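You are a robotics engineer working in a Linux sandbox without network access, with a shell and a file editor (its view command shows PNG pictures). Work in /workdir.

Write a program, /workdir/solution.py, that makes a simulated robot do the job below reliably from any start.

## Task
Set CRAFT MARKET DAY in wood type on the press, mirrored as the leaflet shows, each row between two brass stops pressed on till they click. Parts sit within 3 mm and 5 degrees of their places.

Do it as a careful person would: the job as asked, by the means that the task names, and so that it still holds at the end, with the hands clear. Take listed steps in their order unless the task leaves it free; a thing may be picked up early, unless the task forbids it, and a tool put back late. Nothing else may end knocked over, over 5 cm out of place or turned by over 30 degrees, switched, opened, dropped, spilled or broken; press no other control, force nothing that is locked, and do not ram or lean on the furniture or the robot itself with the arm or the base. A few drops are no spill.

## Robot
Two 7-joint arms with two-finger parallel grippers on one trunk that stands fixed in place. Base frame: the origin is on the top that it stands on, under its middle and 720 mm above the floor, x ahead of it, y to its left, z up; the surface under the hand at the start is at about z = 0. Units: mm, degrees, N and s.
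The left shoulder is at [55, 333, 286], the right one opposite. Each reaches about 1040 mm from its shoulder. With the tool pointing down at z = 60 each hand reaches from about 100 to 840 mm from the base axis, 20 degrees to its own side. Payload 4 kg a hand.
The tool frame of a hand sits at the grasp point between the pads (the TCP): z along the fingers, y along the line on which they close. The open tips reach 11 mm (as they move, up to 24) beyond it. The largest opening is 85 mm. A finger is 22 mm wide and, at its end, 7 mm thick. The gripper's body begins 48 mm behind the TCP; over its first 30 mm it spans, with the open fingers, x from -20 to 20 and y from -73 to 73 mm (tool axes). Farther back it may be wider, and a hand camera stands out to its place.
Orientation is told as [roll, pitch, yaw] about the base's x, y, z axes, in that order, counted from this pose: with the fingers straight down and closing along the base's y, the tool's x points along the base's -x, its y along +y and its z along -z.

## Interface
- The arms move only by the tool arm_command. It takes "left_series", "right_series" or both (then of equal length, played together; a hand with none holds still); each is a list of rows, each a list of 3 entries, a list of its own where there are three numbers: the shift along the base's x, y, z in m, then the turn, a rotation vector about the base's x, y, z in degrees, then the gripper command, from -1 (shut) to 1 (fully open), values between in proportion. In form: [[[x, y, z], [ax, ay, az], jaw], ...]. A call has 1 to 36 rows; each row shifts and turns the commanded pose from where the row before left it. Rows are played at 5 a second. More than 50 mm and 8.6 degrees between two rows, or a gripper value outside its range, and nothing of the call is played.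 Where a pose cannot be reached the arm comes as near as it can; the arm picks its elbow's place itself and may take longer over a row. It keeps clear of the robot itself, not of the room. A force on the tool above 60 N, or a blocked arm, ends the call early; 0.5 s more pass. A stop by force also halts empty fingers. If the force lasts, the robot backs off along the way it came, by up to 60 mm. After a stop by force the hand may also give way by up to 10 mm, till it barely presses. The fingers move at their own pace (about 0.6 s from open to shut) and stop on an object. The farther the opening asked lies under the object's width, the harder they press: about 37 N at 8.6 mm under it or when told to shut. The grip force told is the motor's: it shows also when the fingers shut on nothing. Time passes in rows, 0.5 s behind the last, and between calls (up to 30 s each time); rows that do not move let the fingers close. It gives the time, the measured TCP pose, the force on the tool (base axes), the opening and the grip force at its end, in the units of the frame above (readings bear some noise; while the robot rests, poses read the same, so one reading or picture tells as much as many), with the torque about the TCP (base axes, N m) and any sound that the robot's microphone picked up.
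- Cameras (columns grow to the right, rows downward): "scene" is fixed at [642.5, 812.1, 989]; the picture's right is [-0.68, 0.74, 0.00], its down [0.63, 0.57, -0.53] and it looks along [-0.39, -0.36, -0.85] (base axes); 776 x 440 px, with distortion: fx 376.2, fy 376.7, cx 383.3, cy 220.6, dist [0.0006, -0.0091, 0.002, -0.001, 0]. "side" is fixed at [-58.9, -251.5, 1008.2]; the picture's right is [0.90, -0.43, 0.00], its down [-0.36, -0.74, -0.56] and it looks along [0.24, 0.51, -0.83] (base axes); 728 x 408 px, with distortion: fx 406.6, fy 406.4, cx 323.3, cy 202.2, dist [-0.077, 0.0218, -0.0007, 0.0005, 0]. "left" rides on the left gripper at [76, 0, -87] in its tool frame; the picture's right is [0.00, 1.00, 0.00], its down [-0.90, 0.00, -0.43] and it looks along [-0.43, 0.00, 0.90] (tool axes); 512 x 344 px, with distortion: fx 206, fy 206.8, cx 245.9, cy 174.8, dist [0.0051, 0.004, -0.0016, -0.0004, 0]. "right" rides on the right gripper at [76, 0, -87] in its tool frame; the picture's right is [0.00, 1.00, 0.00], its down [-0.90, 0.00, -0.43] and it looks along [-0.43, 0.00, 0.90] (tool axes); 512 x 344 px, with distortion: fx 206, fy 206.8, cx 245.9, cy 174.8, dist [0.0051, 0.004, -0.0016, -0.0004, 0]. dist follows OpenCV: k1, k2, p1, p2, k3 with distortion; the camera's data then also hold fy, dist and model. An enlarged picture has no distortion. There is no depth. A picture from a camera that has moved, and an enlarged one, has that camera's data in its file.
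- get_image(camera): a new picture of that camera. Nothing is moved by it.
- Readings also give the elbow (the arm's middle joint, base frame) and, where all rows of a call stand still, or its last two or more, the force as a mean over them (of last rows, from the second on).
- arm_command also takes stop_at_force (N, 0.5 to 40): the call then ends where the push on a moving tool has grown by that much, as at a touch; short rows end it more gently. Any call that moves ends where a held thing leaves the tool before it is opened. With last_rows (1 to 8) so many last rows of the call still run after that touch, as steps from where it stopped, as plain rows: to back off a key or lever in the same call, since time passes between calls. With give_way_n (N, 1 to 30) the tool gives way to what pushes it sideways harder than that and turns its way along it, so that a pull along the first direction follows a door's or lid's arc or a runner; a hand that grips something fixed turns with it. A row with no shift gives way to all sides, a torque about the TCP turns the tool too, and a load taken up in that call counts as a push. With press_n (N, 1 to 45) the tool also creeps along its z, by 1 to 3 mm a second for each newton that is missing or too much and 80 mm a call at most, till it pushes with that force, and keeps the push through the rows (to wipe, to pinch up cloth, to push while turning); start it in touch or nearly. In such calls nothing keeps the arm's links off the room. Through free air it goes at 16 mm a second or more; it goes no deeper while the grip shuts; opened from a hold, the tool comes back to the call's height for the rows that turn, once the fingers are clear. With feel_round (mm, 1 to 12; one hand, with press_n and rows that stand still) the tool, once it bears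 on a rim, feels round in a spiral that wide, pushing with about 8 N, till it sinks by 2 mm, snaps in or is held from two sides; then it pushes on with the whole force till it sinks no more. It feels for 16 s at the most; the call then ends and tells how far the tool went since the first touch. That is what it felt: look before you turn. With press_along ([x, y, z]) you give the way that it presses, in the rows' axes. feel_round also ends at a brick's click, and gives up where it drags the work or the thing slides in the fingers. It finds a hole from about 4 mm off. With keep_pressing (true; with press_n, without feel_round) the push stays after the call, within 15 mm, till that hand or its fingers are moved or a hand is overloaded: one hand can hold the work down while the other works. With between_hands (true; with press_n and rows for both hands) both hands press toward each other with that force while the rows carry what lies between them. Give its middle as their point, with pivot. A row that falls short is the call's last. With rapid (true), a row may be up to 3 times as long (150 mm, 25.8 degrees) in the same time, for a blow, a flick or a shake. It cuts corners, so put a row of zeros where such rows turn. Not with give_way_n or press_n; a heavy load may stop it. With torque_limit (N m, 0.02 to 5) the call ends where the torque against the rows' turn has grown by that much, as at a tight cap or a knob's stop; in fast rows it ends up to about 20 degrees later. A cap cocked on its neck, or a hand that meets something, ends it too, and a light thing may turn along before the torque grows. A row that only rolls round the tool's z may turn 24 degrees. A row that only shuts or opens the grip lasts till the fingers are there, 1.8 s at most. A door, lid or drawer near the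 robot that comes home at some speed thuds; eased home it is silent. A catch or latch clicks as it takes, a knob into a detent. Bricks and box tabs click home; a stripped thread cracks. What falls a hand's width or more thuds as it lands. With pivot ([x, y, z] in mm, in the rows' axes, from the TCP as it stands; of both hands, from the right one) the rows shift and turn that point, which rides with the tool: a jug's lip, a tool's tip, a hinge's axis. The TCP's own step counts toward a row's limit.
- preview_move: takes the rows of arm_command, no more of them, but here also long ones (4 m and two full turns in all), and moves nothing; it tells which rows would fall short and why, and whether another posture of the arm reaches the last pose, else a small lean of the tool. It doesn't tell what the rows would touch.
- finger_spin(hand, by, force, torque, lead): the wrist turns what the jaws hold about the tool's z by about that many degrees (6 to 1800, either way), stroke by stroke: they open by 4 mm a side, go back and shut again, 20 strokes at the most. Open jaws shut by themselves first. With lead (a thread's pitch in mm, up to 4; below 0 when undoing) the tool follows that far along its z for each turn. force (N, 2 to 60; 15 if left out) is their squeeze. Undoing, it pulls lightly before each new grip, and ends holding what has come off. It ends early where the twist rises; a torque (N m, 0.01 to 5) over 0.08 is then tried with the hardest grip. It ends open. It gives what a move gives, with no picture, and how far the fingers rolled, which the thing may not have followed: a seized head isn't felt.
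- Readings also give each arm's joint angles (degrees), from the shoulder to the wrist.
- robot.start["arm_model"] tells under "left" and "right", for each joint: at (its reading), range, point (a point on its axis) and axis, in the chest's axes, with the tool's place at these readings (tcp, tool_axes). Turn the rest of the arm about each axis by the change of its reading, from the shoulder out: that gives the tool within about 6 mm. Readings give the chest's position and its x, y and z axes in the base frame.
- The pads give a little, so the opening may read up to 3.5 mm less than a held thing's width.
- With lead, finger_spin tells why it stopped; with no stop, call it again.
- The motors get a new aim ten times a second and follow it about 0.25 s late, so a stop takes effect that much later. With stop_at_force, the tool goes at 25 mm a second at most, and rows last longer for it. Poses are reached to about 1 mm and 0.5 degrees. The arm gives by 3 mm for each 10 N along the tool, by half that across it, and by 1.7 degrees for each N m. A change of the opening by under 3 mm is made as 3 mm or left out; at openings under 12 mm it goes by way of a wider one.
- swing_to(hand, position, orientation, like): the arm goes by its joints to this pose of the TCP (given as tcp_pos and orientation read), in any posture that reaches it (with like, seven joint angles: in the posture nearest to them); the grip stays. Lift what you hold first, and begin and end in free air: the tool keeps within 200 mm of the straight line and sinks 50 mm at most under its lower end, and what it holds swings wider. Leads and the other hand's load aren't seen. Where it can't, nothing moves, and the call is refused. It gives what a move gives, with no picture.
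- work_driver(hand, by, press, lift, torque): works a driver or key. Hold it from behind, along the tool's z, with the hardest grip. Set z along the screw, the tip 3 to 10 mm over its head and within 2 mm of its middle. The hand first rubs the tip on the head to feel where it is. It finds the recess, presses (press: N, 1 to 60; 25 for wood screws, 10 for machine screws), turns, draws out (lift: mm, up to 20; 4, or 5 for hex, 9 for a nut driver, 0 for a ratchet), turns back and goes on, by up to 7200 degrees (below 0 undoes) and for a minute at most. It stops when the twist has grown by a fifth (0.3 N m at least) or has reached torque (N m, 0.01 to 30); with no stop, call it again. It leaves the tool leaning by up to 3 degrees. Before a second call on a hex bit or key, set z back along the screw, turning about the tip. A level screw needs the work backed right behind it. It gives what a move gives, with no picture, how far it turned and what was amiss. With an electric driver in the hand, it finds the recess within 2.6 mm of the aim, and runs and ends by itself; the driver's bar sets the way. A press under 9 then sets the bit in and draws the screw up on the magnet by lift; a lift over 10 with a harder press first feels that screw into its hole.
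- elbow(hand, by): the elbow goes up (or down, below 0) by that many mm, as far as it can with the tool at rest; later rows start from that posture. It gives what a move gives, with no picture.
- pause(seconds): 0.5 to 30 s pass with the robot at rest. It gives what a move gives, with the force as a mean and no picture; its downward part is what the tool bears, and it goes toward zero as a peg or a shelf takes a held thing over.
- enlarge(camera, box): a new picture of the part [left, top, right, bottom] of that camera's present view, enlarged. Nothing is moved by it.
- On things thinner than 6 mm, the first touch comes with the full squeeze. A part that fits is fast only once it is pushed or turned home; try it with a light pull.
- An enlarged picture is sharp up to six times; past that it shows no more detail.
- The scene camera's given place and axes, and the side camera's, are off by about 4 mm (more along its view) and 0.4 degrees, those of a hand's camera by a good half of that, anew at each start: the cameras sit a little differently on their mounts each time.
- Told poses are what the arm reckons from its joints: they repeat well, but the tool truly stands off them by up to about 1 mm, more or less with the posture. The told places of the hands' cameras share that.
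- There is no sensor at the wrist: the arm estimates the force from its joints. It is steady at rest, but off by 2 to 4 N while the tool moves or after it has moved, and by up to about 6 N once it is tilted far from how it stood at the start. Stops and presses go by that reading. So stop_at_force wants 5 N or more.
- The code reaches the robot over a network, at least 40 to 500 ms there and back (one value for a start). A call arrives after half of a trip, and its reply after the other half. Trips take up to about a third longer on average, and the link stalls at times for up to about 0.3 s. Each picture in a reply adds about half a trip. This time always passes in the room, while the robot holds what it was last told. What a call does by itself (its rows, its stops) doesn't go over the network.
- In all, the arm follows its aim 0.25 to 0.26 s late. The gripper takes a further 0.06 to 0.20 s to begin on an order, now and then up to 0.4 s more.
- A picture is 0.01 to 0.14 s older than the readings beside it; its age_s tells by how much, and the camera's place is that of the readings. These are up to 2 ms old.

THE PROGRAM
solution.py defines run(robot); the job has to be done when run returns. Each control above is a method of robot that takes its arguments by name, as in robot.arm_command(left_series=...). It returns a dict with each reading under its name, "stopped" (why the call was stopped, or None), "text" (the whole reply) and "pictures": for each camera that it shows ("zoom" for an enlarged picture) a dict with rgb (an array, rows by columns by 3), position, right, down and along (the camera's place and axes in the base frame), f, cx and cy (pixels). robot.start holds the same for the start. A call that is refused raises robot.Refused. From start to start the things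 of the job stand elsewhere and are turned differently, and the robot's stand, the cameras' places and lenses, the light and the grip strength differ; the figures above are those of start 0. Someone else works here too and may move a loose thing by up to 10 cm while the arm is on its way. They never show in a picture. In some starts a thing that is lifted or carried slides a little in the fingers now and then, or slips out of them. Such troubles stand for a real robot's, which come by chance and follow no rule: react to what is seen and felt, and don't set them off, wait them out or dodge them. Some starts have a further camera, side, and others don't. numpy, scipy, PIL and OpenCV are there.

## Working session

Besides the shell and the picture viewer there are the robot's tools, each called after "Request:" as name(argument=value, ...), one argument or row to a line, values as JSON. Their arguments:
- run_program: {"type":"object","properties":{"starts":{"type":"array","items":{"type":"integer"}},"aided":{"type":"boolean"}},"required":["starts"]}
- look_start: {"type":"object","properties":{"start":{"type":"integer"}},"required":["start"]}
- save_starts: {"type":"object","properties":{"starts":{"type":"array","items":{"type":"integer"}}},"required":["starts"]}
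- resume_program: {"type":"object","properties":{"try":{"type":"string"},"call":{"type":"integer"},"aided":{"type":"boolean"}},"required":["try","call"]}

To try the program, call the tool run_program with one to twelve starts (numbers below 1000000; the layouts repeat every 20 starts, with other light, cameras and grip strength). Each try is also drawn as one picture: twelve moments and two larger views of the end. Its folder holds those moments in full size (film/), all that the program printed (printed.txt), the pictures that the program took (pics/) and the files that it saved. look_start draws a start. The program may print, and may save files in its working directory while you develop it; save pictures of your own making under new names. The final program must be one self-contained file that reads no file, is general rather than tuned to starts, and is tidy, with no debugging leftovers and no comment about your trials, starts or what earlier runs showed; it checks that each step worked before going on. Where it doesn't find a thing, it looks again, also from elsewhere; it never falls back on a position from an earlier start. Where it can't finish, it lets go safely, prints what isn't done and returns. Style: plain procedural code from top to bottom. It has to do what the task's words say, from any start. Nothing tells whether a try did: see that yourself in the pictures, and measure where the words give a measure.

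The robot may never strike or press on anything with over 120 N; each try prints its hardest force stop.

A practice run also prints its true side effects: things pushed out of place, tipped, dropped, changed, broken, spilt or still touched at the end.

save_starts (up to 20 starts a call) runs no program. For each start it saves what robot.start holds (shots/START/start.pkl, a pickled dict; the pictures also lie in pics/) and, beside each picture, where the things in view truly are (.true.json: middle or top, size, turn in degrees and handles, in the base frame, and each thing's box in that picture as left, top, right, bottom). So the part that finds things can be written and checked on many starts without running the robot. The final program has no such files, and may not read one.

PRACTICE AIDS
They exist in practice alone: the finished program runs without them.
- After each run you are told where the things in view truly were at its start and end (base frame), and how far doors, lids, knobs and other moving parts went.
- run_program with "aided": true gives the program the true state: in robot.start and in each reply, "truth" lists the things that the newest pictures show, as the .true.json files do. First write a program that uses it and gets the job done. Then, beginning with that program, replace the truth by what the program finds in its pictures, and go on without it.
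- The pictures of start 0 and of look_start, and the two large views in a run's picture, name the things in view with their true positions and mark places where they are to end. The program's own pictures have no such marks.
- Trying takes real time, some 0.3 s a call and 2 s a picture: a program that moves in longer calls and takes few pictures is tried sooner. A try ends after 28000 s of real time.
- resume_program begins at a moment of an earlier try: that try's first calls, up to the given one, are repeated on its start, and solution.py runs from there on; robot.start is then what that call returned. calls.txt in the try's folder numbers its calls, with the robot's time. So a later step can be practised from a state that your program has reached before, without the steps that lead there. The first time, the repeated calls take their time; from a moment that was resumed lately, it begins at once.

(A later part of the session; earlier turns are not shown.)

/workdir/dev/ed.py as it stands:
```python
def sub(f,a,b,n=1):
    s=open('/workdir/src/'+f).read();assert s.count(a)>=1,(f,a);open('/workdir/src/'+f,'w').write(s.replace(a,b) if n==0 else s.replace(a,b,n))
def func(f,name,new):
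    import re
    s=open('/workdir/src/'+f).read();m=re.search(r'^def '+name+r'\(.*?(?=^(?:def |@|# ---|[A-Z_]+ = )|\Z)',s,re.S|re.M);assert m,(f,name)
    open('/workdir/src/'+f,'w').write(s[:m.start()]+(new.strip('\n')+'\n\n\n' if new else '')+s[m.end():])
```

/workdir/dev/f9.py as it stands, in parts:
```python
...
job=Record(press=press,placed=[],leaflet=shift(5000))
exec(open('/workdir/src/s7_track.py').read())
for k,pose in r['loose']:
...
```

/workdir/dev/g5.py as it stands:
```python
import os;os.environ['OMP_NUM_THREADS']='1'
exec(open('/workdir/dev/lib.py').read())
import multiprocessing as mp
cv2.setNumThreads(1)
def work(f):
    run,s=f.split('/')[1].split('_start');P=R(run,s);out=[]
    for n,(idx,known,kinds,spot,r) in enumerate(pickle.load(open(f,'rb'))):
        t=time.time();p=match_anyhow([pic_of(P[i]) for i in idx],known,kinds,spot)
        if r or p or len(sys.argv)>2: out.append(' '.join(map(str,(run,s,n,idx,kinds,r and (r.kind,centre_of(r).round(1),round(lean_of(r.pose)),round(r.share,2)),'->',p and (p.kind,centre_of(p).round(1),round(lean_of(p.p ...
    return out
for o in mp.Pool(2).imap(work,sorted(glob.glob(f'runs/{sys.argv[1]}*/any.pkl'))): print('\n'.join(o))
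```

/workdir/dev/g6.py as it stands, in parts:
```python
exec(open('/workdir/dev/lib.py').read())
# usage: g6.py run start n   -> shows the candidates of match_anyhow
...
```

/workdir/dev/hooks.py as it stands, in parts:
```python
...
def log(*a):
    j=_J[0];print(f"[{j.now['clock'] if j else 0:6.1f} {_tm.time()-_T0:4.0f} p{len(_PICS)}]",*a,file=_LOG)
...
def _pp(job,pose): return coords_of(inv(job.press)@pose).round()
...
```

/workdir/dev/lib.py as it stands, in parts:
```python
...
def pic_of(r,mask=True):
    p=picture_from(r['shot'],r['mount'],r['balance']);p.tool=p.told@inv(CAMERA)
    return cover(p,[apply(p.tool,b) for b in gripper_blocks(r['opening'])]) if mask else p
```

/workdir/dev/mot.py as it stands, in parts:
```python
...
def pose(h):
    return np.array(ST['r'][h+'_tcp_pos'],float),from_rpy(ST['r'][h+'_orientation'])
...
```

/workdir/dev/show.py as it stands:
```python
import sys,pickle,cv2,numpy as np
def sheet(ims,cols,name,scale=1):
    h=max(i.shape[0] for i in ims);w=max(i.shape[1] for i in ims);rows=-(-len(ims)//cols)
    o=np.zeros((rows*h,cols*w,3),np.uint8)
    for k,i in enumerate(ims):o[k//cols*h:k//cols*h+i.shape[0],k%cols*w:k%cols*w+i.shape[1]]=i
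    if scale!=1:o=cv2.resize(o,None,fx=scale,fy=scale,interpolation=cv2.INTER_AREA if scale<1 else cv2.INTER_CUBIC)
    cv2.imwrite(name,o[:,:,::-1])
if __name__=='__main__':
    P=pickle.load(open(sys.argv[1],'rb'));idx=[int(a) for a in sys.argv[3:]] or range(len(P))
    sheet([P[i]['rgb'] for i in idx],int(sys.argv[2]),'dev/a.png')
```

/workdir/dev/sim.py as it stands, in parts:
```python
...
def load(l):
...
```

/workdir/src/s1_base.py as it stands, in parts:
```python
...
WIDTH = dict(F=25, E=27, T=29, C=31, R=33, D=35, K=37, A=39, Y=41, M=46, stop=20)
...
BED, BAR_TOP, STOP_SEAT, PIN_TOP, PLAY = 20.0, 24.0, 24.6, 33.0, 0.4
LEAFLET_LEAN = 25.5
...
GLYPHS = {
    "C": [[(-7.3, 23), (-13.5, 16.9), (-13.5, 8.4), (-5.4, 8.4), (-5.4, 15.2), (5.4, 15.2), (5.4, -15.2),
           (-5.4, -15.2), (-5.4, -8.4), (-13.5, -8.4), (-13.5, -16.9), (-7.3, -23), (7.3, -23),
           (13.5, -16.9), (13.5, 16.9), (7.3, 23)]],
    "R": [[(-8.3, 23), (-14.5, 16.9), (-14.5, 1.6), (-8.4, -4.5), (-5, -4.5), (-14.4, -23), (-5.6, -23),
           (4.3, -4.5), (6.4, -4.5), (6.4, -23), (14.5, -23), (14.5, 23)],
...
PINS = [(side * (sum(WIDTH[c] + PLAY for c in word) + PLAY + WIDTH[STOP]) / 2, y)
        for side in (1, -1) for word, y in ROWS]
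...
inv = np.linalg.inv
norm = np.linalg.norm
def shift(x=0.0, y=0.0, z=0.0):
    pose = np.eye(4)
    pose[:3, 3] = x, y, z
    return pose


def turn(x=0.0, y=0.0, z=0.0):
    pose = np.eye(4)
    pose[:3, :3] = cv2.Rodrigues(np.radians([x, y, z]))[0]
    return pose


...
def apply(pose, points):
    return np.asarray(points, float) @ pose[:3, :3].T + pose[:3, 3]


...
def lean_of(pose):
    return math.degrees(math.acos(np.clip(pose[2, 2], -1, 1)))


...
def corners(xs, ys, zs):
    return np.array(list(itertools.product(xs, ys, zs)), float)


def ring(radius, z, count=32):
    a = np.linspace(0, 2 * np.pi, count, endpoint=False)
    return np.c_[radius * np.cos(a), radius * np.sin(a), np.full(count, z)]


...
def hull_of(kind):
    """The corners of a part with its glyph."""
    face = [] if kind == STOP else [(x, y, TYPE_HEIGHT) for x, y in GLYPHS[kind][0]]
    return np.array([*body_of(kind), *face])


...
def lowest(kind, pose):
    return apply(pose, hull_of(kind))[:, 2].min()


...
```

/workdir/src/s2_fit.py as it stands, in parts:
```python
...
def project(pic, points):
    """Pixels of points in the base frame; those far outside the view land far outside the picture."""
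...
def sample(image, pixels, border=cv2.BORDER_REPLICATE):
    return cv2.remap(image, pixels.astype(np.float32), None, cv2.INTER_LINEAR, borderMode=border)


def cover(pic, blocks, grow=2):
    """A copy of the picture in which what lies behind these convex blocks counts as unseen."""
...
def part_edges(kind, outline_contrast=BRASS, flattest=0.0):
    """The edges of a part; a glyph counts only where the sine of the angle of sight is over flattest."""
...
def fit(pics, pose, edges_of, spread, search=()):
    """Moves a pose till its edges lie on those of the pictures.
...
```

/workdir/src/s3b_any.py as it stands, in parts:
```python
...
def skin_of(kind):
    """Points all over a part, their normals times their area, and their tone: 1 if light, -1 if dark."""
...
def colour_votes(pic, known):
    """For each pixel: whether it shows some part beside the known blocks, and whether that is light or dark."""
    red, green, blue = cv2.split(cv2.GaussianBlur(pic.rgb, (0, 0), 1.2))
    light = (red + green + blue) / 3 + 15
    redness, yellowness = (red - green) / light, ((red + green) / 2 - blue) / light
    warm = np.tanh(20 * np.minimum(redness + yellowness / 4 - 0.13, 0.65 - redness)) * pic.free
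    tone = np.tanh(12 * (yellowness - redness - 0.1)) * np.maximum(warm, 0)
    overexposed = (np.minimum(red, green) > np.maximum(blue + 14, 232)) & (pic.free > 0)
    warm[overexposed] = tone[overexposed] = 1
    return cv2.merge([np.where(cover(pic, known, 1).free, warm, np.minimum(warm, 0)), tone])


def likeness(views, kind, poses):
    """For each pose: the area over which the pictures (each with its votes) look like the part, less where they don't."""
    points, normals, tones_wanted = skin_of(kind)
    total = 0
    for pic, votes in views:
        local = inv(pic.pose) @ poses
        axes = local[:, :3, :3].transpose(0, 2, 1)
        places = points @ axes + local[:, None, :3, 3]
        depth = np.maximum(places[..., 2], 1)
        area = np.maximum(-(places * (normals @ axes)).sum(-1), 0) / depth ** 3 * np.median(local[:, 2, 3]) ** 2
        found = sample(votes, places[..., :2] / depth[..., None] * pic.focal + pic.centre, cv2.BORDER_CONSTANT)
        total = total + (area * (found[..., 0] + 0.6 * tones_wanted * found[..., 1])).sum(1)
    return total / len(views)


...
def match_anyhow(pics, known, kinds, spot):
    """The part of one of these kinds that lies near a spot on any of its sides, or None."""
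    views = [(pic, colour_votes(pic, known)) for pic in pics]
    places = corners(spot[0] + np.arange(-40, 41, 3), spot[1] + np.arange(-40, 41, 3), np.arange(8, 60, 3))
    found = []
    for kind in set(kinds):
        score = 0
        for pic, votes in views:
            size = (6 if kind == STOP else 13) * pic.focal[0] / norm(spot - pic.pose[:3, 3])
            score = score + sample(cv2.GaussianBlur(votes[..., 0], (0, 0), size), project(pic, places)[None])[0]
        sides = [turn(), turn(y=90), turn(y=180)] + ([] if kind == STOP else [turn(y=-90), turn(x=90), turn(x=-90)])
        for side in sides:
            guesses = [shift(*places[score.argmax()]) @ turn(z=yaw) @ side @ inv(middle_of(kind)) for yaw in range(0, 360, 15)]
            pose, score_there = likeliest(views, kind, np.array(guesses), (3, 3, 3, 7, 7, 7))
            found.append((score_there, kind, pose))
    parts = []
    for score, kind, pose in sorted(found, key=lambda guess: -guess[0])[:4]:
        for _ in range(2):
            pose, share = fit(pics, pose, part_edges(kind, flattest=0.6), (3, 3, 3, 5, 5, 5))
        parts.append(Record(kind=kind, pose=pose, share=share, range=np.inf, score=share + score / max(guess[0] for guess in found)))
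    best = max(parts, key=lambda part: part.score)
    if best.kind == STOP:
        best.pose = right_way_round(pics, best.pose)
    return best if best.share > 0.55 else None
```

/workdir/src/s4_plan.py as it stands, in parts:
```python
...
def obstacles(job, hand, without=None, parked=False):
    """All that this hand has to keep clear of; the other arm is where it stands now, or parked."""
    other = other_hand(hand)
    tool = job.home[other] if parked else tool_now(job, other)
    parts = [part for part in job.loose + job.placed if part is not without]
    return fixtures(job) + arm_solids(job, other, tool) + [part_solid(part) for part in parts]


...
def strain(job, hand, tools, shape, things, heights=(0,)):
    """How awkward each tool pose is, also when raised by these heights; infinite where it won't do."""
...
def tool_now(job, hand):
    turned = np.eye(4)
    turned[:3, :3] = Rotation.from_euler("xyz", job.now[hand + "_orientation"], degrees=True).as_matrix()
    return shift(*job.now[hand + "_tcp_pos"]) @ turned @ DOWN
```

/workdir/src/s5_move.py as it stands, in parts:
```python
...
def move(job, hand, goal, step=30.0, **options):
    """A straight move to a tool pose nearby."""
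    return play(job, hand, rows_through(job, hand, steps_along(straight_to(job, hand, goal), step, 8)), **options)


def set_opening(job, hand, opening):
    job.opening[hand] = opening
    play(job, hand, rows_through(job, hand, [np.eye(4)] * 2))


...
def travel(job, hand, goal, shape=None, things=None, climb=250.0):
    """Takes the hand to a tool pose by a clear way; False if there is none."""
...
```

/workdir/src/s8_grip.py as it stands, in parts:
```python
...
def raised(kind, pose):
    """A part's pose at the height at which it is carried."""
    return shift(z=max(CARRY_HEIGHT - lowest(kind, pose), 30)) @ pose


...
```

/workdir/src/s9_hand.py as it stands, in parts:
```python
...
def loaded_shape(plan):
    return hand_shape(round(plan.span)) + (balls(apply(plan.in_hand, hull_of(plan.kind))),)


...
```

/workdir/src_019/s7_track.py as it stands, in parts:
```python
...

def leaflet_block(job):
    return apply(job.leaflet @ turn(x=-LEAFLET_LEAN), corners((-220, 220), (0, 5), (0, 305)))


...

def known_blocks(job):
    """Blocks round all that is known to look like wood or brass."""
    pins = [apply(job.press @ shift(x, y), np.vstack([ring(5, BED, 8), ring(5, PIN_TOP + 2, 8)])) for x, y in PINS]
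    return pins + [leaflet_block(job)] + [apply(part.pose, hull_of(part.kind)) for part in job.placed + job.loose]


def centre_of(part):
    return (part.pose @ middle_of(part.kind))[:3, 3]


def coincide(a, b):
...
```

View /workdir/dev/a.png

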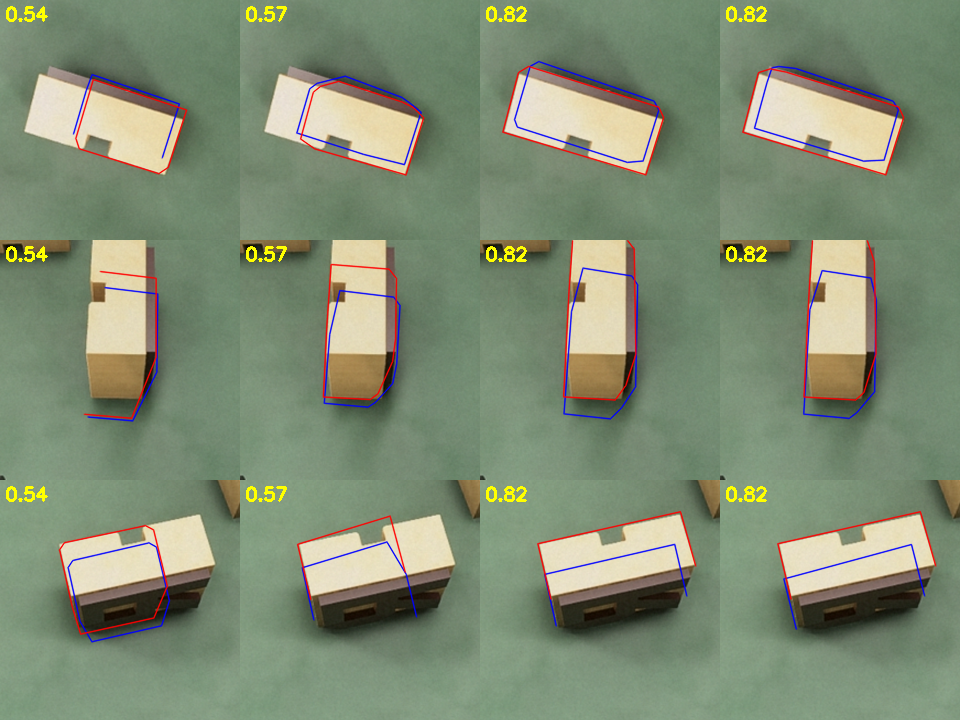

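```bash
cd /workdir && cat > dev/col.py <<'E'
exec(open('/workdir/dev/lib.py').read())
S=collections.defaultdict(list);rng=np.random.default_rng(0)
for f in sorted(glob.glob('runs/018*/pics.pkl')+glob.glob('runs/022*/pics.pkl')+glob.glob('runs/017*/pics.pkl')):
    P=pickle.load(open(f,'rb'));s=f.split('start')[1].split('/')[0]
    for r in P[6:70:2]:
        pic=pic_of(r);blur=cv2.GaussianBlur(pic.rgb,(0,0),1.2);parts=r['loose']+r['placed']
        def add(name,pts,pic=pic,n=12):
            if not len(pts): return
            px=project(pic,pts)[None];ok=sample(pic.free,px,cv2.BORDER_CONSTANT)[0]>0;c=sample(blur,px)[0][ok]
            S[name]+=[(*v,int(s)) for v in c[rng.permutation(len(c))[:n]]]
        for k,p in r['loose']:
            if lean_of(p)>5 or norm(p[:3,3]-pic.pose[:3,3])>300 or r['opening']<55 and k!='stop' and norm(p[:3,3]-pic.pose[:3,3])>200: continue
            p,sh=fit([pic],p,part_edges(k),(2,2,1,.3,.3,2))
            if sh<.75: continue
            pts,nor,tone=skin_of(k);eye=apply(inv(p),pic.pose[:3,3]);d=eye-pts
            cos=(d*nor).sum(1)/norm(d,axis=1)/norm(nor,axis=1);vis=cos>.35;top=nor[:,2]>0
            if k=='stop': add('brass top',apply(p,pts[vis&top&(norm(pts[:,:2],axis=1)<6)]));add('brass side',apply(p,pts[vis&~top&(abs(pts[:,2]-7)<3)]))
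            else:
                dist=np.array([min(abs(cv2.pointPolygonTest(np.float32(o),(x,y),True)) for o in GLYPHS[k]) for x,y,_ in pts]);inn=(abs(pts[:,0])<WIDTH[k]/2-3)&(abs(pts[:,1])<22)
                add('glyph',apply(p,pts[vis&top&(tone<0)&(dist>2.5)]+(0,0,1)));add('wood top',apply(p,pts[vis&top&(tone>0)&(dist>3)&inn]-(0,0,2)))
                add('wood side',apply(p,pts[vis&~top&(pts[:,2]>8)&(pts[:,2]<17)&((abs(pts[:,0])<WIDTH[k]/2-3)|(abs(pts[:,1])<22))]))
        c=cover(pic,[apply(p,hull_of(k)) for k,p in parts]+[apply(r['press'],corners((-169,169),(140,205),(0,144)))],8)
        if r['opening']>80 or len(r['placed'])==0:
            add('bed',apply(r['press'],np.c_[rng.uniform(-135,135,40),rng.choice([-95,-50,-36,-22,22,36,50,95],40),np.full(40,20)]),c)
            add('steel',apply(r['press'],np.c_[rng.uniform(-55,55,20),rng.choice([-72,0,72],20),np.full(20,24)]),c)
            add('steel',apply(r['press'],np.c_[rng.choice([-158,158],20),rng.uniform(-100,120,20),np.full(20,30)]),c)
            c=cover(c,[apply(r['press'],corners((-195,195),(-120,215),(0,35)))],4)
            add('bench',apply(r['press'],np.c_[rng.choice([-1,1],40)*rng.uniform(200,400,40),rng.uniform(-130,100,40),np.zeros(40)]),c)
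pickle.dump({k:np.array(v) for k,v in S.items()},open('dev/col.pkl','wb'))
E
python3 dev/col.py; cat > dev/col2.py <<'E'
exec(open('/workdir/dev/lib.py').read())
S=pickle.load(open('dev/col.pkl','rb'));ims=[]
for k,v in S.items():
    r,g,b=v[:,:3].T;l=(r+g+b)/3+15;a=(r-g)/l;y=((r+g)/2-b)/l
    im=np.full((300,250,3),255,np.uint8);X=lambda a:np.int32((a+.45)*250);Y=lambda y:np.int32(300-(y+.2)*250)
    for t in np.arange(-.4,1,.1): cv2.line(im,(X(t),0),(X(t),300),(150,150,150) if abs(t)<.01 else (225,225,225));cv2.line(im,(0,Y(t)),(250,Y(t)),(150,150,150) if abs(t)<.01 else (225,225,225))
    ok=(X(a)>=0)&(X(a)<250)&(Y(y)>=0)&(Y(y)<300);im[Y(y)[ok],X(a)[ok]]=np.where((np.maximum(r,g)>245)[ok,None],(255,0,0),(0,0,0))
    cv2.line(im,(X(.18),Y(-.2)),(X(-.12),Y(1)),(0,160,0));cv2.putText(im,f'{k} {len(v)}',(3,14),0,.5,(0,0,255),1);ims.append(im)
sheet(ims,4,'dev/a.png')
E
python3 dev/col2.py
```

```text
(no output)
```

View /workdir/dev/a.png

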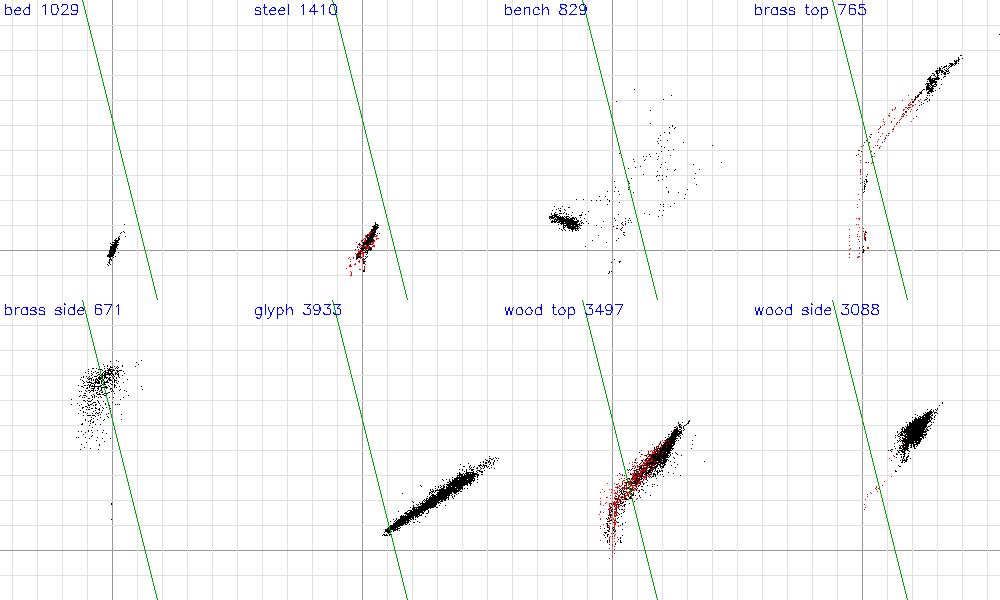

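```bash
cd /workdir && cat dev/h5.py; python3 dev/h5.py 2>&1 | tail -15; python3 - <<'E'
exec(open('dev/ed.py').read())
sub('s3b_any.py','np.minimum(redness + yellowness / 4 - 0.13, 0.65 - redness)','np.minimum(redness + yellowness - 0.18, 0.65 - redness)')
sub('s3b_any.py','(yellowness - redness - 0.1))','(yellowness - redness - 0.06))')
sub('s3b_any.py','score=share + score / max(guess[0] for guess in found)','score=share + score / max(100, *(guess[0] for guess in found))')
E
python3 dev/h5.py 2>&1 | tail -15; python3 dev/g6.py 022 57 1; timeout 400 python3 dev/g5.py 0 | sed 's/array//g'
```

```text
exec(open('/workdir/dev/lib.py').read())
crops=[];n=0
for run,s in [('013',s) for s in (1,16)]+[('017',s) for s in (0,22,4,5,6)]:
    job=Record(**pickle.load(open(f'/workdir/runs/{run}_start{s}/job.pkl','rb')));P=R(run,s)
    for i,r in enumerate(P):
        if r['fits'] or i<6: continue
        pic=pic_of(r);job.press=r['press'];job.placed=[Record(kind=k,pose=p) for k,p in r['placed']]
        kb=known_blocks(job)
        known=kb[1:]+[apply(p,hull_of(k)) for k,p in r['loose']]+[apply(p.pose,hull_of(p.kind)) for p in find_parts(pic,job.press,kb)]
        t=time.time();sp=odd_spots(pic,known);n+=1
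        for q in sp:
            c=project(pic,q);rr=45*pic.focal[0]/norm(q-pic.pose[:3,3])
            im=cv2.resize(cv2.getRectSubPix(np.uint8(np.clip(pic.rgb,0,255)),(int(2*rr),int(2*rr)),tuple(map(float,c))),(96,96))
            cv2.putText(im,f'{s}/{i}',(2,12),0,.4,(255,255,0),1);crops.append(im)
print(n,len(crops),time.time()-t);sheet(crops[::max(1,len(crops)//84+1)],14,'/workdir/dev/a.png')
106 17 0.09011554718017578
106 37 0.0835411548614502
R 684 [282. -22.  13.] 9
R 1338 [282. -22.  17.] 90
R 841 [279. -21.   9.] 166
R 1341 [282. -22.  18.] 90
R 1105 [284. -22.  20.] 88
R 1104 [283. -22.  19.] 88
('R', 0.7487179487179487) [286. -26.  22.]
018 41 0 [26, 27, 28] ['C'] ('C', ([306.9, 366.9,  35.4]), 9, np.float64(1.0)) -> ('C', ([306.9, 367.1,  35.4]), 9, 0.92)
018 41 1 [184, 185, 186] ['stop'] ('stop', ([236.9, 490.4,  17.9]), 94, np.float64(0.6)) -> ('stop', ([236.3, 489. ,  11.1]), 99, 0.63)
018 45 0 [52, 53, 54] ['D', 'A', 'Y'] None -> ('A', ([135.1,   0.2,  -1.3]), 80, 0.66)
022 56 0 [36, 37, 38] ['A'] ('A', ([396.6, -60.6,  35.1]), 10, 0.69) -> ('A', ([396.6, -60.6,  35.1]), 10, 0.69)
022 57 0 [143, 144, 145] ['R'] ('R', ([163.5, -78.7,  12.9]), 178, 0.96) -> ('R', ([163.5, -78.7,  12.9]), 178, 0.96)
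022 57 1 [149, 150, 151] ['R'] None -> ('R', ([281.5, -21.5,  17.8]), 83, 0.75)
022 57 2 [163, 164, 165] ['R'] None -> ('R', ([283.1, -20.8,  18.7]), 90, 0.74)
022 58 0 [88, 89, 90] ['stop'] ('stop', ([482.6, -26.3,  27.2]), 6, 0.77) -> ('stop', ([482.6, -26.3,  27.3]), 174, 0.77)
```

```bash
cd /workdir && python3 dev/h5.py; cp dev/a.png dev/b.png; python3 dev/g6.py 018 45 0; python3 - <<'E'
import cv2,numpy as np
a,b=cv2.imread('/workdir/dev/a.png'),cv2.imread('/workdir/dev/b.png');a=cv2.resize(a,None,fx=.6,fy=.6);w=max(a.shape[1],b.shape[1])
cv2.imwrite('/workdir/dev/a.png',np.vstack([np.pad(x,((0,0),(0,w-x.shape[1]),(0,0))) for x in (b,a)]))
E
```

```text
106 37 0.0904242992401123
Y 466 [130.   5.  -6.] 10
Y 383 [131.  -2.  -7.] 101
Y 262 [130.   5.  -8.] 168
Y 452 [131.  -1.  -8.] 75
Y 495 [134.   1.   1.] 74
Y 455 [132.  -1.   0.] 80
A 468 [130.   5.  -3.] 13
A 308 [130.  -1.  -4.] 97
A 275 [130.   4.  -7.] 169
A 391 [131.  -1.  -5.] 105
A 503 [135.  -0.  -1.] 78
A 497 [134.   0.  -0.] 76
D 420 [132.   1. -13.] 27
D 376 [130.  -2.   2.] 76
D 286 [130.  -0.  -0.] 176
D 432 [130.  -1.  -1.] 72
D 464 [134.   1.  -2.] 75
D 479 [137.  -0.   3.] 78
('A', 0.6608695652173913) [118. -16.  22.]
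```

View /workdir/dev/a.png

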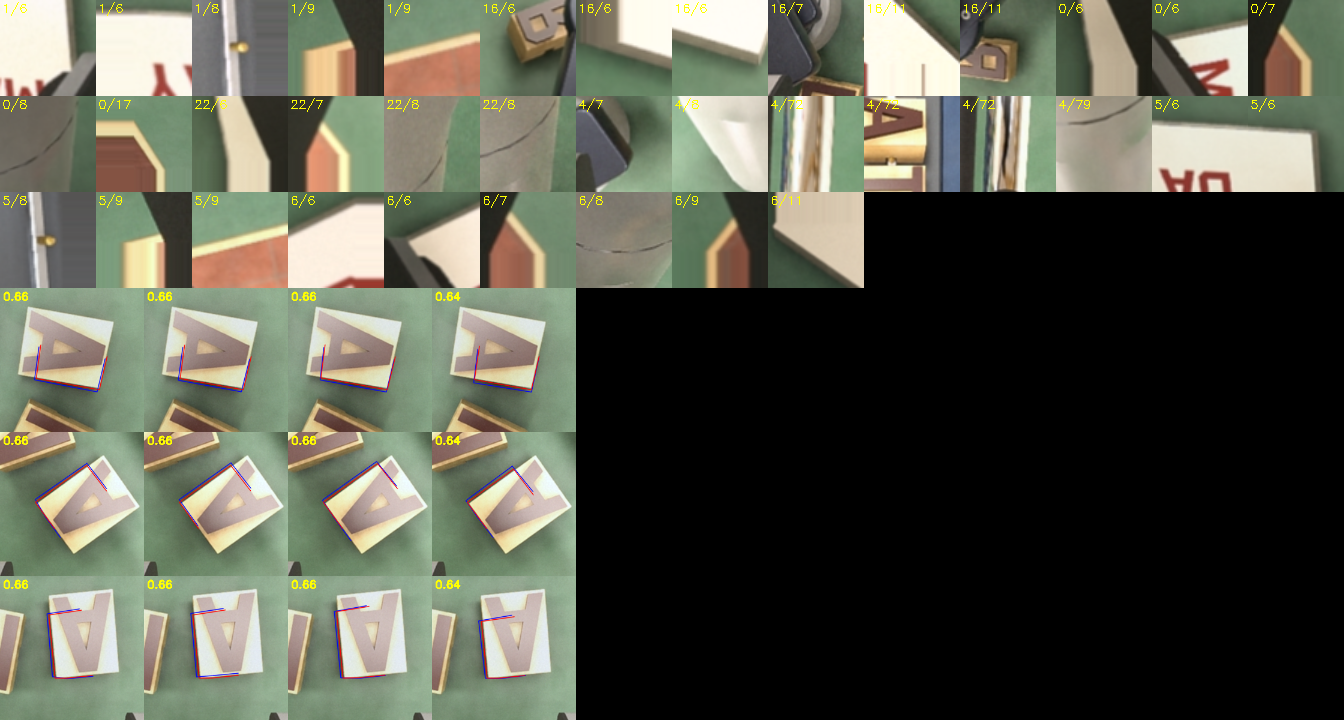

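```bash
cd /workdir && python3 - <<'E'
exec(open('dev/ed.py').read())
sub('s3b_any.py','''    overexposed = (np.minimum(red, green) > np.maximum(blue + 14, 232)) & (pic.free > 0)
    warm[overexposed] = tone[overexposed] = 1
''','''    overexposed = (np.minimum(red, green) > 228) & (pic.free > 0)
    warm[overexposed] = tone[overexposed] = np.where(np.minimum(red, green) > blue + 14, 1, 0.25)[overexposed]
''')
sub('s3b_any.py','''    return total / len(views)
''','''    sunk = np.maximum(-(points @ poses[:, 2, :3].T + poses[:, 2, 3]).min(0), 0)
    return total / len(views) - 30 * sunk
''')
sub('s3b_any.py','''    return best if best.share > 0.55 else None''','''    return best if best.share > 0.55 and lowest(best.kind, best.pose) > -5 else None''')
func('s7_track.py','leaflet_block','''
def leaflet_block(job, rim=0):
    return apply(job.leaflet @ turn(x=-LEAFLET_LEAN), corners((-220 - rim, 220 + rim), (-rim / 2, 5), (0, 305 + rim)))
''')
func('s7_track.py','known_blocks','''
def known_blocks(job):
    """Blocks round all that is known and may look like wood or brass."""
    def post(x, y, radius, top):
        return np.vstack([ring(radius, 0, 12), ring(radius, top, 12)]) + (x, y, 0)

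    blocks = [apply(job.press @ shift(z=BED), post(x, y, 5, PIN_TOP + 2 - BED)) for x, y in PINS]
    blocks += [post(x, y, 50, 200) for x, y, _ in job.shoulder.values()]
    return blocks + [leaflet_block(job, 20)] + [apply(part.pose, hull_of(part.kind)) for part in job.placed + job.loose]
''')
E
sed -i 's/known=kb\[1:\]/known=kb/' dev/h5.py; python3 dev/h5.py; timeout 400 python3 dev/g5.py 0 | sed 's/array//g'
cat > dev/t_drop.py <<'E'


import random as _rnd
_carry=carry;_DR=dict(n=0,rng=None)
def carry(job,plan,pose):
    if _DR['rng'] is None: _DR['rng']=_rnd.Random(int(job.robot.start['pictures']['scene']['rgb'].sum()))
    g=_DR['rng'];last=_DR.get('last')
    if plan.final and _DR['n']<_NDROP and g.random()<_PDROP and last!=len(job.placed):
        hand=plan.hand;here=tool_now(job,hand);goal=raised(plan.kind,pose)@plan.grip
        for _ in range(8):
            s=g.choice([g.uniform(0.05,0.5),g.uniform(0.5,1.0)]);t=(goal if s>.5 else here).copy();t[:3,3]=here[:3,3]+s*(goal-here)[:3,3]+(0,0,g.uniform(10,25))
            u=t@turn(y=g.choice([-1,1])*g.uniform(15,40))
            if np.isfinite(strain(job,hand,np.array([t,u]),loaded_shape(plan),obstacles(job,hand))).all() and travel(job,hand,t,loaded_shape(plan),climb=60):
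                move(job,hand,u);_DR['n']+=1;_DR['last']=len(job.placed)
                set_opening(job,hand,plan.span+8);job.now=job.robot.pause(seconds=0.5);set_opening(job,hand,0)
                log('!DROP',plan.kind,_pp(job,tool_now(job,hand)));return False
    return _carry(job,plan,pose)
_NDROP,_PDROP=8,0.55
E
./build.sh dev/hooks.py dev/t_drop.py
```

```text
106 30 0.08713817596435547
018 41 0 [26, 27, 28] ['C'] ('C', ([306.9, 366.9,  35.4]), 9, np.float64(1.0)) -> ('C', ([306.9, 367.1,  35.4]), 9, 0.92)
018 41 1 [184, 185, 186] ['stop'] ('stop', ([236.9, 490.4,  17.9]), 94, np.float64(0.6)) -> ('stop', ([236.3, 489. ,  11.1]), 99, 0.64)
018 45 0 [52, 53, 54] ['D', 'A', 'Y'] None -> ('A', ([125.9,   3.6,  14.5]), 1, 0.71)
022 56 0 [36, 37, 38] ['A'] ('A', ([396.6, -60.6,  35.1]), 10, 0.69) -> ('A', ([396.6, -60.6,  35.1]), 10, 0.69)
022 57 0 [143, 144, 145] ['R'] ('R', ([163.5, -78.7,  12.9]), 178, 0.96) -> ('R', ([163.5, -78.7,  12.9]), 178, 0.96)
022 57 1 [149, 150, 151] ['R'] None -> ('R', ([281.5, -21.5,  17.8]), 83, 0.76)
022 57 2 [163, 164, 165] ['R'] None -> ('R', ([283.1, -20.8,  18.7]), 89, 0.74)
022 58 0 [88, 89, 90] ['stop'] ('stop', ([482.6, -26.3,  27.2]), 6, 0.77) -> ('stop', ([482.6, -26.6,  27. ]), 175, 0.78)
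2004 solution.py
```

Request:
run_program(
  starts=[0,1,4,6],
)

```text
start 0: the program ran to its end; ended at 1390 s after 875 calls; force stops 1, the hardest at 62 N; side effects: none; picture: runs/023_start0/film.png
truly, at the start (base frame, mm): wooden letter c middle [113.0, 768.0, 12.0], turned -91.0 degrees; wooden letter r middle [326.0, -112.0, 12.0], turned 138.0 degrees; wooden letter a middle [372.0, 698.0, 12.0], turned -90.0 degrees; wooden letter f middle [232.0, -120.0, 12.0], turned -146.0 degrees; wooden letter t middle [231.0, 716.0, 12.0], turned -67.0 degrees; wooden letter m middle [186.0, -16.0, 12.0], turned -87.0 degrees; wooden letter a middle [293.0, 801.0, 12.0], turned -82.0 degrees; wooden letter r middle [303.0, -41.0, 12.0], turned -77.0 degrees; wooden letter k middle [215.0, 644.0, 12.0], turned 3.0 degrees; wooden letter e middle [477.0, 111.0, 12.0], turned -82.0 degrees; wooden letter t middle [297.0, 674.0, 12.0], turned 170.0 degrees; wooden letter d middle [225.0, 72.0, 12.0], turned -134.0 degrees; wooden letter a middle [77.0, 94.0, 12.0], turned -131.0 degrees; wooden letter y middle [124.0, 633.0, 12.0], turned 23.0 degrees; brass stop middle [141.0, 131.0, 7.0], turned -114.0 degrees; brass stop middle [281.0, 151.0, 7.0], turned -92.0 degrees
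truly, at the end (base frame, mm): wooden letter c middle [362.0, 285.0, 32.0], turned -90.0 degrees; wooden letter r middle [331.0, 137.0, 12.0], turned -36.0 degrees; wooden letter a middle [362.0, 354.0, 32.0], turned -90.0 degrees; wooden letter f middle [225.0, -30.0, 13.0], turned 9.0 degrees; wooden letter t middle [231.0, 716.0, 12.0], turned -67.0 degrees; wooden letter m middle [180.0, -17.0, 12.0], turned -93.0 degrees; wooden letter a middle [293.0, 801.0, 12.0], turned -82.0 degrees; wooden letter r middle [362.0, 317.0, 32.0], turned -90.0 degrees; wooden letter k middle [215.0, 644.0, 12.0], turned 3.0 degrees; wooden letter e middle [477.0, 111.0, 12.0], turned -82.0 degrees; wooden letter t middle [297.0, 674.0, 12.0], turned 170.0 degrees; wooden letter d middle [225.0, 72.0, 12.0], turned -134.0 degrees; wooden letter a middle [77.0, 94.0, 12.0], turned -131.0 degrees; wooden letter y middle [124.0, 633.0, 12.0], turned 23.0 degrees; brass stop middle [362.0, 260.0, 32.0], turned 156.0 degrees; brass stop middle [370.0, 71.0, 7.0], turned -28.0 degrees
Gave up: a part that is needed can't be found or reached
Not done: the F of CRAFT, the T of CRAFT, the M of MARKET, the A of MARKET, the R of MARKET, the K of MARKET, the E of MARKET, the T of MARKET, the D of DAY, the A of DAY, the Y of DAY, the left stop of CRAFT, the left stop of MARKET, the left stop of DAY

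start 1: the program ran to its end; ended at 1460 s after 803 calls; force stops 0; side effects: none; picture: runs/023_start1/film.png
truly, at the start (base frame, mm): wooden letter c middle [31.0, 657.0, 12.0], turned -109.0 degrees; wooden letter r middle [241.0, -167.0, 12.0], turned -57.0 degrees; wooden letter a middle [309.0, 669.0, 12.0], turned -62.0 degrees; wooden letter f middle [115.0, -161.0, 12.0], turned -93.0 degrees; wooden letter t middle [31.0, 565.0, 12.0], turned -101.0 degrees; wooden letter m middle [72.0, -93.0, 12.0], turned -65.0 degrees; wooden letter a middle [326.0, 753.0, 12.0], turned -90.0 degrees; wooden letter r middle [297.0, -90.0, 12.0], turned 156.0 degrees; wooden letter k middle [230.0, 693.0, 12.0], turned -70.0 degrees; wooden letter e middle [446.0, 66.0, 12.0], turned -129.0 degrees; wooden letter t middle [312.0, 589.0, 12.0], turned -127.0 degrees; wooden letter d middle [214.0, -9.0, 12.0], turned -83.0 degrees; wooden letter a middle [107.0, 38.0, 12.0], turned -97.0 degrees; wooden letter y middle [131.0, 607.0, 12.0], turned -85.0 degrees; brass stop middle [179.0, 82.0, 7.0], turned -104.0 degrees; brass stop middle [226.0, 93.0, 7.0], turned -93.0 degrees
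truly, at the end (base frame, mm): wooden letter c middle [31.0, 657.0, 12.0], turned -109.0 degrees; wooden letter r middle [241.0, -167.0, 12.0], turned -57.0 degrees; wooden letter a middle [309.0, 669.0, 12.0], turned -62.0 degrees; wooden letter f middle [115.0, -161.0, 12.0], turned -93.0 degrees; wooden letter t middle [31.0, 565.0, 12.0], turned -101.0 degrees; wooden letter m middle [72.0, -93.0, 12.0], turned -65.0 degrees; wooden letter a middle [326.0, 753.0, 12.0], turned -90.0 degrees; wooden letter r middle [297.0, -90.0, 12.0], turned 156.0 degrees; wooden letter k middle [230.0, 693.0, 12.0], turned -70.0 degrees; wooden letter e middle [446.0, 66.0, 12.0], turned -129.0 degrees; wooden letter t middle [312.0, 589.0, 12.0], turned -127.0 degrees; wooden letter d middle [214.0, -9.0, 12.0], turned -83.0 degrees; wooden letter a middle [107.0, 38.0, 12.0], turned -97.0 degrees; wooden letter y middle [131.0, 607.0, 12.0], turned -85.0 degrees; brass stop middle [240.0, 183.0, 32.0], turned 150.0 degrees; brass stop middle [40.0, 140.0, 10.0], turned 179.0 degrees
solution.py:1961: UserWarning: Gimbal lock detected. Setting third angle to zero since it is not possible to uniquely determine all angles.
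  log('!stray',part.kind,six_of(inv(job.press)@part.pose).round(),'lean',round(lean_of(part.pose)),'low',round(lowest(part.kind,part.pose),1));_plan(r,job,part.kind,None)
Gave up: the right stop of DAY does not go into its place
Not done: the right stop of DAY, the C of CRAFT, the R of CRAFT, the A of CRAFT, the F of CRAFT, the T of CRAFT, the M of MARKET, the A of MARKET, the R of MARKET, the K of MARKET, the E of MARKET, the T of MARKET, the D of DAY, the A of DAY, the Y of DAY, the left stop of CRAFT, the left stop of MARKET, the left stop of DAY

start 4: the program ran to its end; ended at 1911 s after 1266 calls; force stops 0; side effects: none; picture: runs/023_start4/film.png
truly, at the start (base frame, mm): wooden letter c middle [61.0, 766.0, 12.0], turned -161.0 degrees; wooden letter r middle [366.0, -29.0, 12.0], turned -68.0 degrees; wooden letter a middle [371.0, 670.0, 12.0], turned -106.0 degrees; wooden letter f middle [229.0, -57.0, 12.0], turned -60.0 degrees; wooden letter t middle [250.0, 702.0, 12.0], turned 127.0 degrees; wooden letter m middle [122.0, -41.0, 12.0], turned -66.0 degrees; wooden letter a middle [256.0, 810.0, 12.0], turned 43.0 degrees; wooden letter r middle [242.0, 45.0, 12.0], turned -167.0 degrees; wooden letter k middle [346.0, 734.0, 12.0], turned -80.0 degrees; wooden letter e middle [426.0, 40.0, 12.0], turned 15.0 degrees; wooden letter t middle [211.0, 637.0, 12.0], turned -95.0 degrees; wooden letter d middle [405.0, 116.0, 12.0], turned -74.0 degrees; wooden letter a middle [120.0, 64.0, 12.0], turned 119.0 degrees; wooden letter y middle [101.0, 615.0, 12.0], turned -95.0 degrees; brass stop middle [179.0, 124.0, 7.0], turned -74.0 degrees; brass stop middle [276.0, 109.0, 7.0], turned -123.0 degrees
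truly, at the end (base frame, mm): wooden letter c middle [362.0, 285.0, 32.0], turned -90.0 degrees; wooden letter r middle [362.0, 317.0, 32.0], turned -90.0 degrees; wooden letter a middle [290.0, 590.0, 12.0], turned -90.0 degrees; wooden letter f middle [371.0, -52.0, 12.0], turned -30.0 degrees; wooden letter t middle [250.0, 702.0, 12.0], turned 127.0 degrees; wooden letter m middle [122.0, -41.0, 12.0], turned -66.0 degrees; wooden letter a middle [362.0, 354.0, 32.0], turned -90.0 degrees; wooden letter r middle [242.0, 45.0, 12.0], turned -167.0 degrees; wooden letter k middle [346.0, 734.0, 12.0], turned -80.0 degrees; wooden letter e middle [426.0, 40.0, 12.0], turned 15.0 degrees; wooden letter t middle [211.0, 637.0, 12.0], turned -95.0 degrees; wooden letter d middle [405.0, 116.0, 12.0], turned -74.0 degrees; wooden letter a middle [332.0, -8.0, 20.0], turned 60.0 degrees; wooden letter y middle [101.0, 615.0, 12.0], turned -95.0 degrees; brass stop middle [362.0, 260.0, 32.0], turned -59.0 degrees; brass stop middle [90.0, 188.0, 10.0], turned 60.0 degrees
solution.py:1961: UserWarning: Gimbal lock detected. Setting third angle to zero since it is not possible to uniquely determine all angles.
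  log('!stray',part.kind,six_of(inv(job.press)@part.pose).round(),'lean',round(lean_of(part.pose)),'low',round(lowest(part.kind,part.pose),1));_plan(r,job,part.kind,None)
Gave up: a part that is needed can't be found or reached
Not done: the F of CRAFT, the T of CRAFT, the M of MARKET, the A of MARKET, the R of MARKET, the K of MARKET, the E of MARKET, the T of MARKET, the D of DAY, the A of DAY, the Y of DAY, the left stop of CRAFT, the left stop of MARKET, the left stop of DAY

start 6: the program ran to its end; ended at 816 s after 511 calls; force stops 0; side effects: none; picture: runs/023_start6/film.png
truly, at the start (base frame, mm): wooden letter c middle [184.0, 101.0, 12.0], turned -78.0 degrees; wooden letter r middle [332.0, -833.0, 12.0], turned -90.0 degrees; wooden letter a middle [361.0, -16.0, 12.0], turned -67.0 degrees; wooden letter f middle [200.0, -856.0, 12.0], turned -106.0 degrees; wooden letter t middle [241.0, 5.0, 12.0], turned -109.0 degrees; wooden letter m middle [124.0, -716.0, 12.0], turned -63.0 degrees; wooden letter a middle [292.0, 135.0, 12.0], turned -87.0 degrees; wooden letter r middle [242.0, -736.0, 12.0], turned -117.0 degrees; wooden letter k middle [213.0, -52.0, 12.0], turned -89.0 degrees; wooden letter e middle [319.0, -655.0, 12.0], turned -103.0 degrees; wooden letter t middle [325.0, -130.0, 12.0], turned -80.0 degrees; wooden letter d middle [391.0, -603.0, 12.0], turned -95.0 degrees; wooden letter a middle [110.0, -617.0, 12.0], turned -97.0 degrees; wooden letter y middle [101.0, -192.0, 12.0], turned -60.0 degrees; brass stop middle [120.0, -565.0, 7.0], turned -105.0 degrees; brass stop middle [224.0, -582.0, 7.0], turned -78.0 degrees
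truly, at the end (base frame, mm): wooden letter c middle [184.0, 101.0, 12.0], turned -78.0 degrees; wooden letter r middle [332.0, -833.0, 12.0], turned -90.0 degrees; wooden letter a middle [361.0, -16.0, 12.0], turned -67.0 degrees; wooden letter f middle [200.0, -856.0, 12.0], turned -106.0 degrees; wooden letter t middle [241.0, 5.0, 12.0], turned -109.0 degrees; wooden letter m middle [124.0, -716.0, 12.0], turned -63.0 degrees; wooden letter a middle [292.0, 135.0, 12.0], turned -87.0 degrees; wooden letter r middle [242.0, -736.0, 12.0], turned -117.0 degrees; wooden letter k middle [213.0, -52.0, 12.0], turned -89.0 degrees; wooden letter e middle [319.0, -655.0, 12.0], turned -103.0 degrees; wooden letter t middle [325.0, -130.0, 12.0], turned -80.0 degrees; wooden letter d middle [391.0, -603.0, 12.0], turned -95.0 degrees; wooden letter a middle [110.0, -617.0, 12.0], turned -97.0 degrees; wooden letter y middle [101.0, -192.0, 12.0], turned -60.0 degrees; brass stop middle [250.0, -591.0, 10.0], turned -149.0 degrees; brass stop middle [362.0, -440.0, 32.0], turned 26.0 degrees
Gave up: the right stop of MARKET does not go into its place
Not done: the right stop of MARKET, the right stop of DAY, the C of CRAFT, the R of CRAFT, the A of CRAFT, the F of CRAFT, the T of CRAFT, the M of MARKET, the A of MARKET, the R of MARKET, the K of MARKET, the E of MARKET, the T of MARKET, the D of DAY, the A of DAY, the Y of DAY, the left stop of CRAFT, the left stop of MARKET, the left stop of DAY
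```

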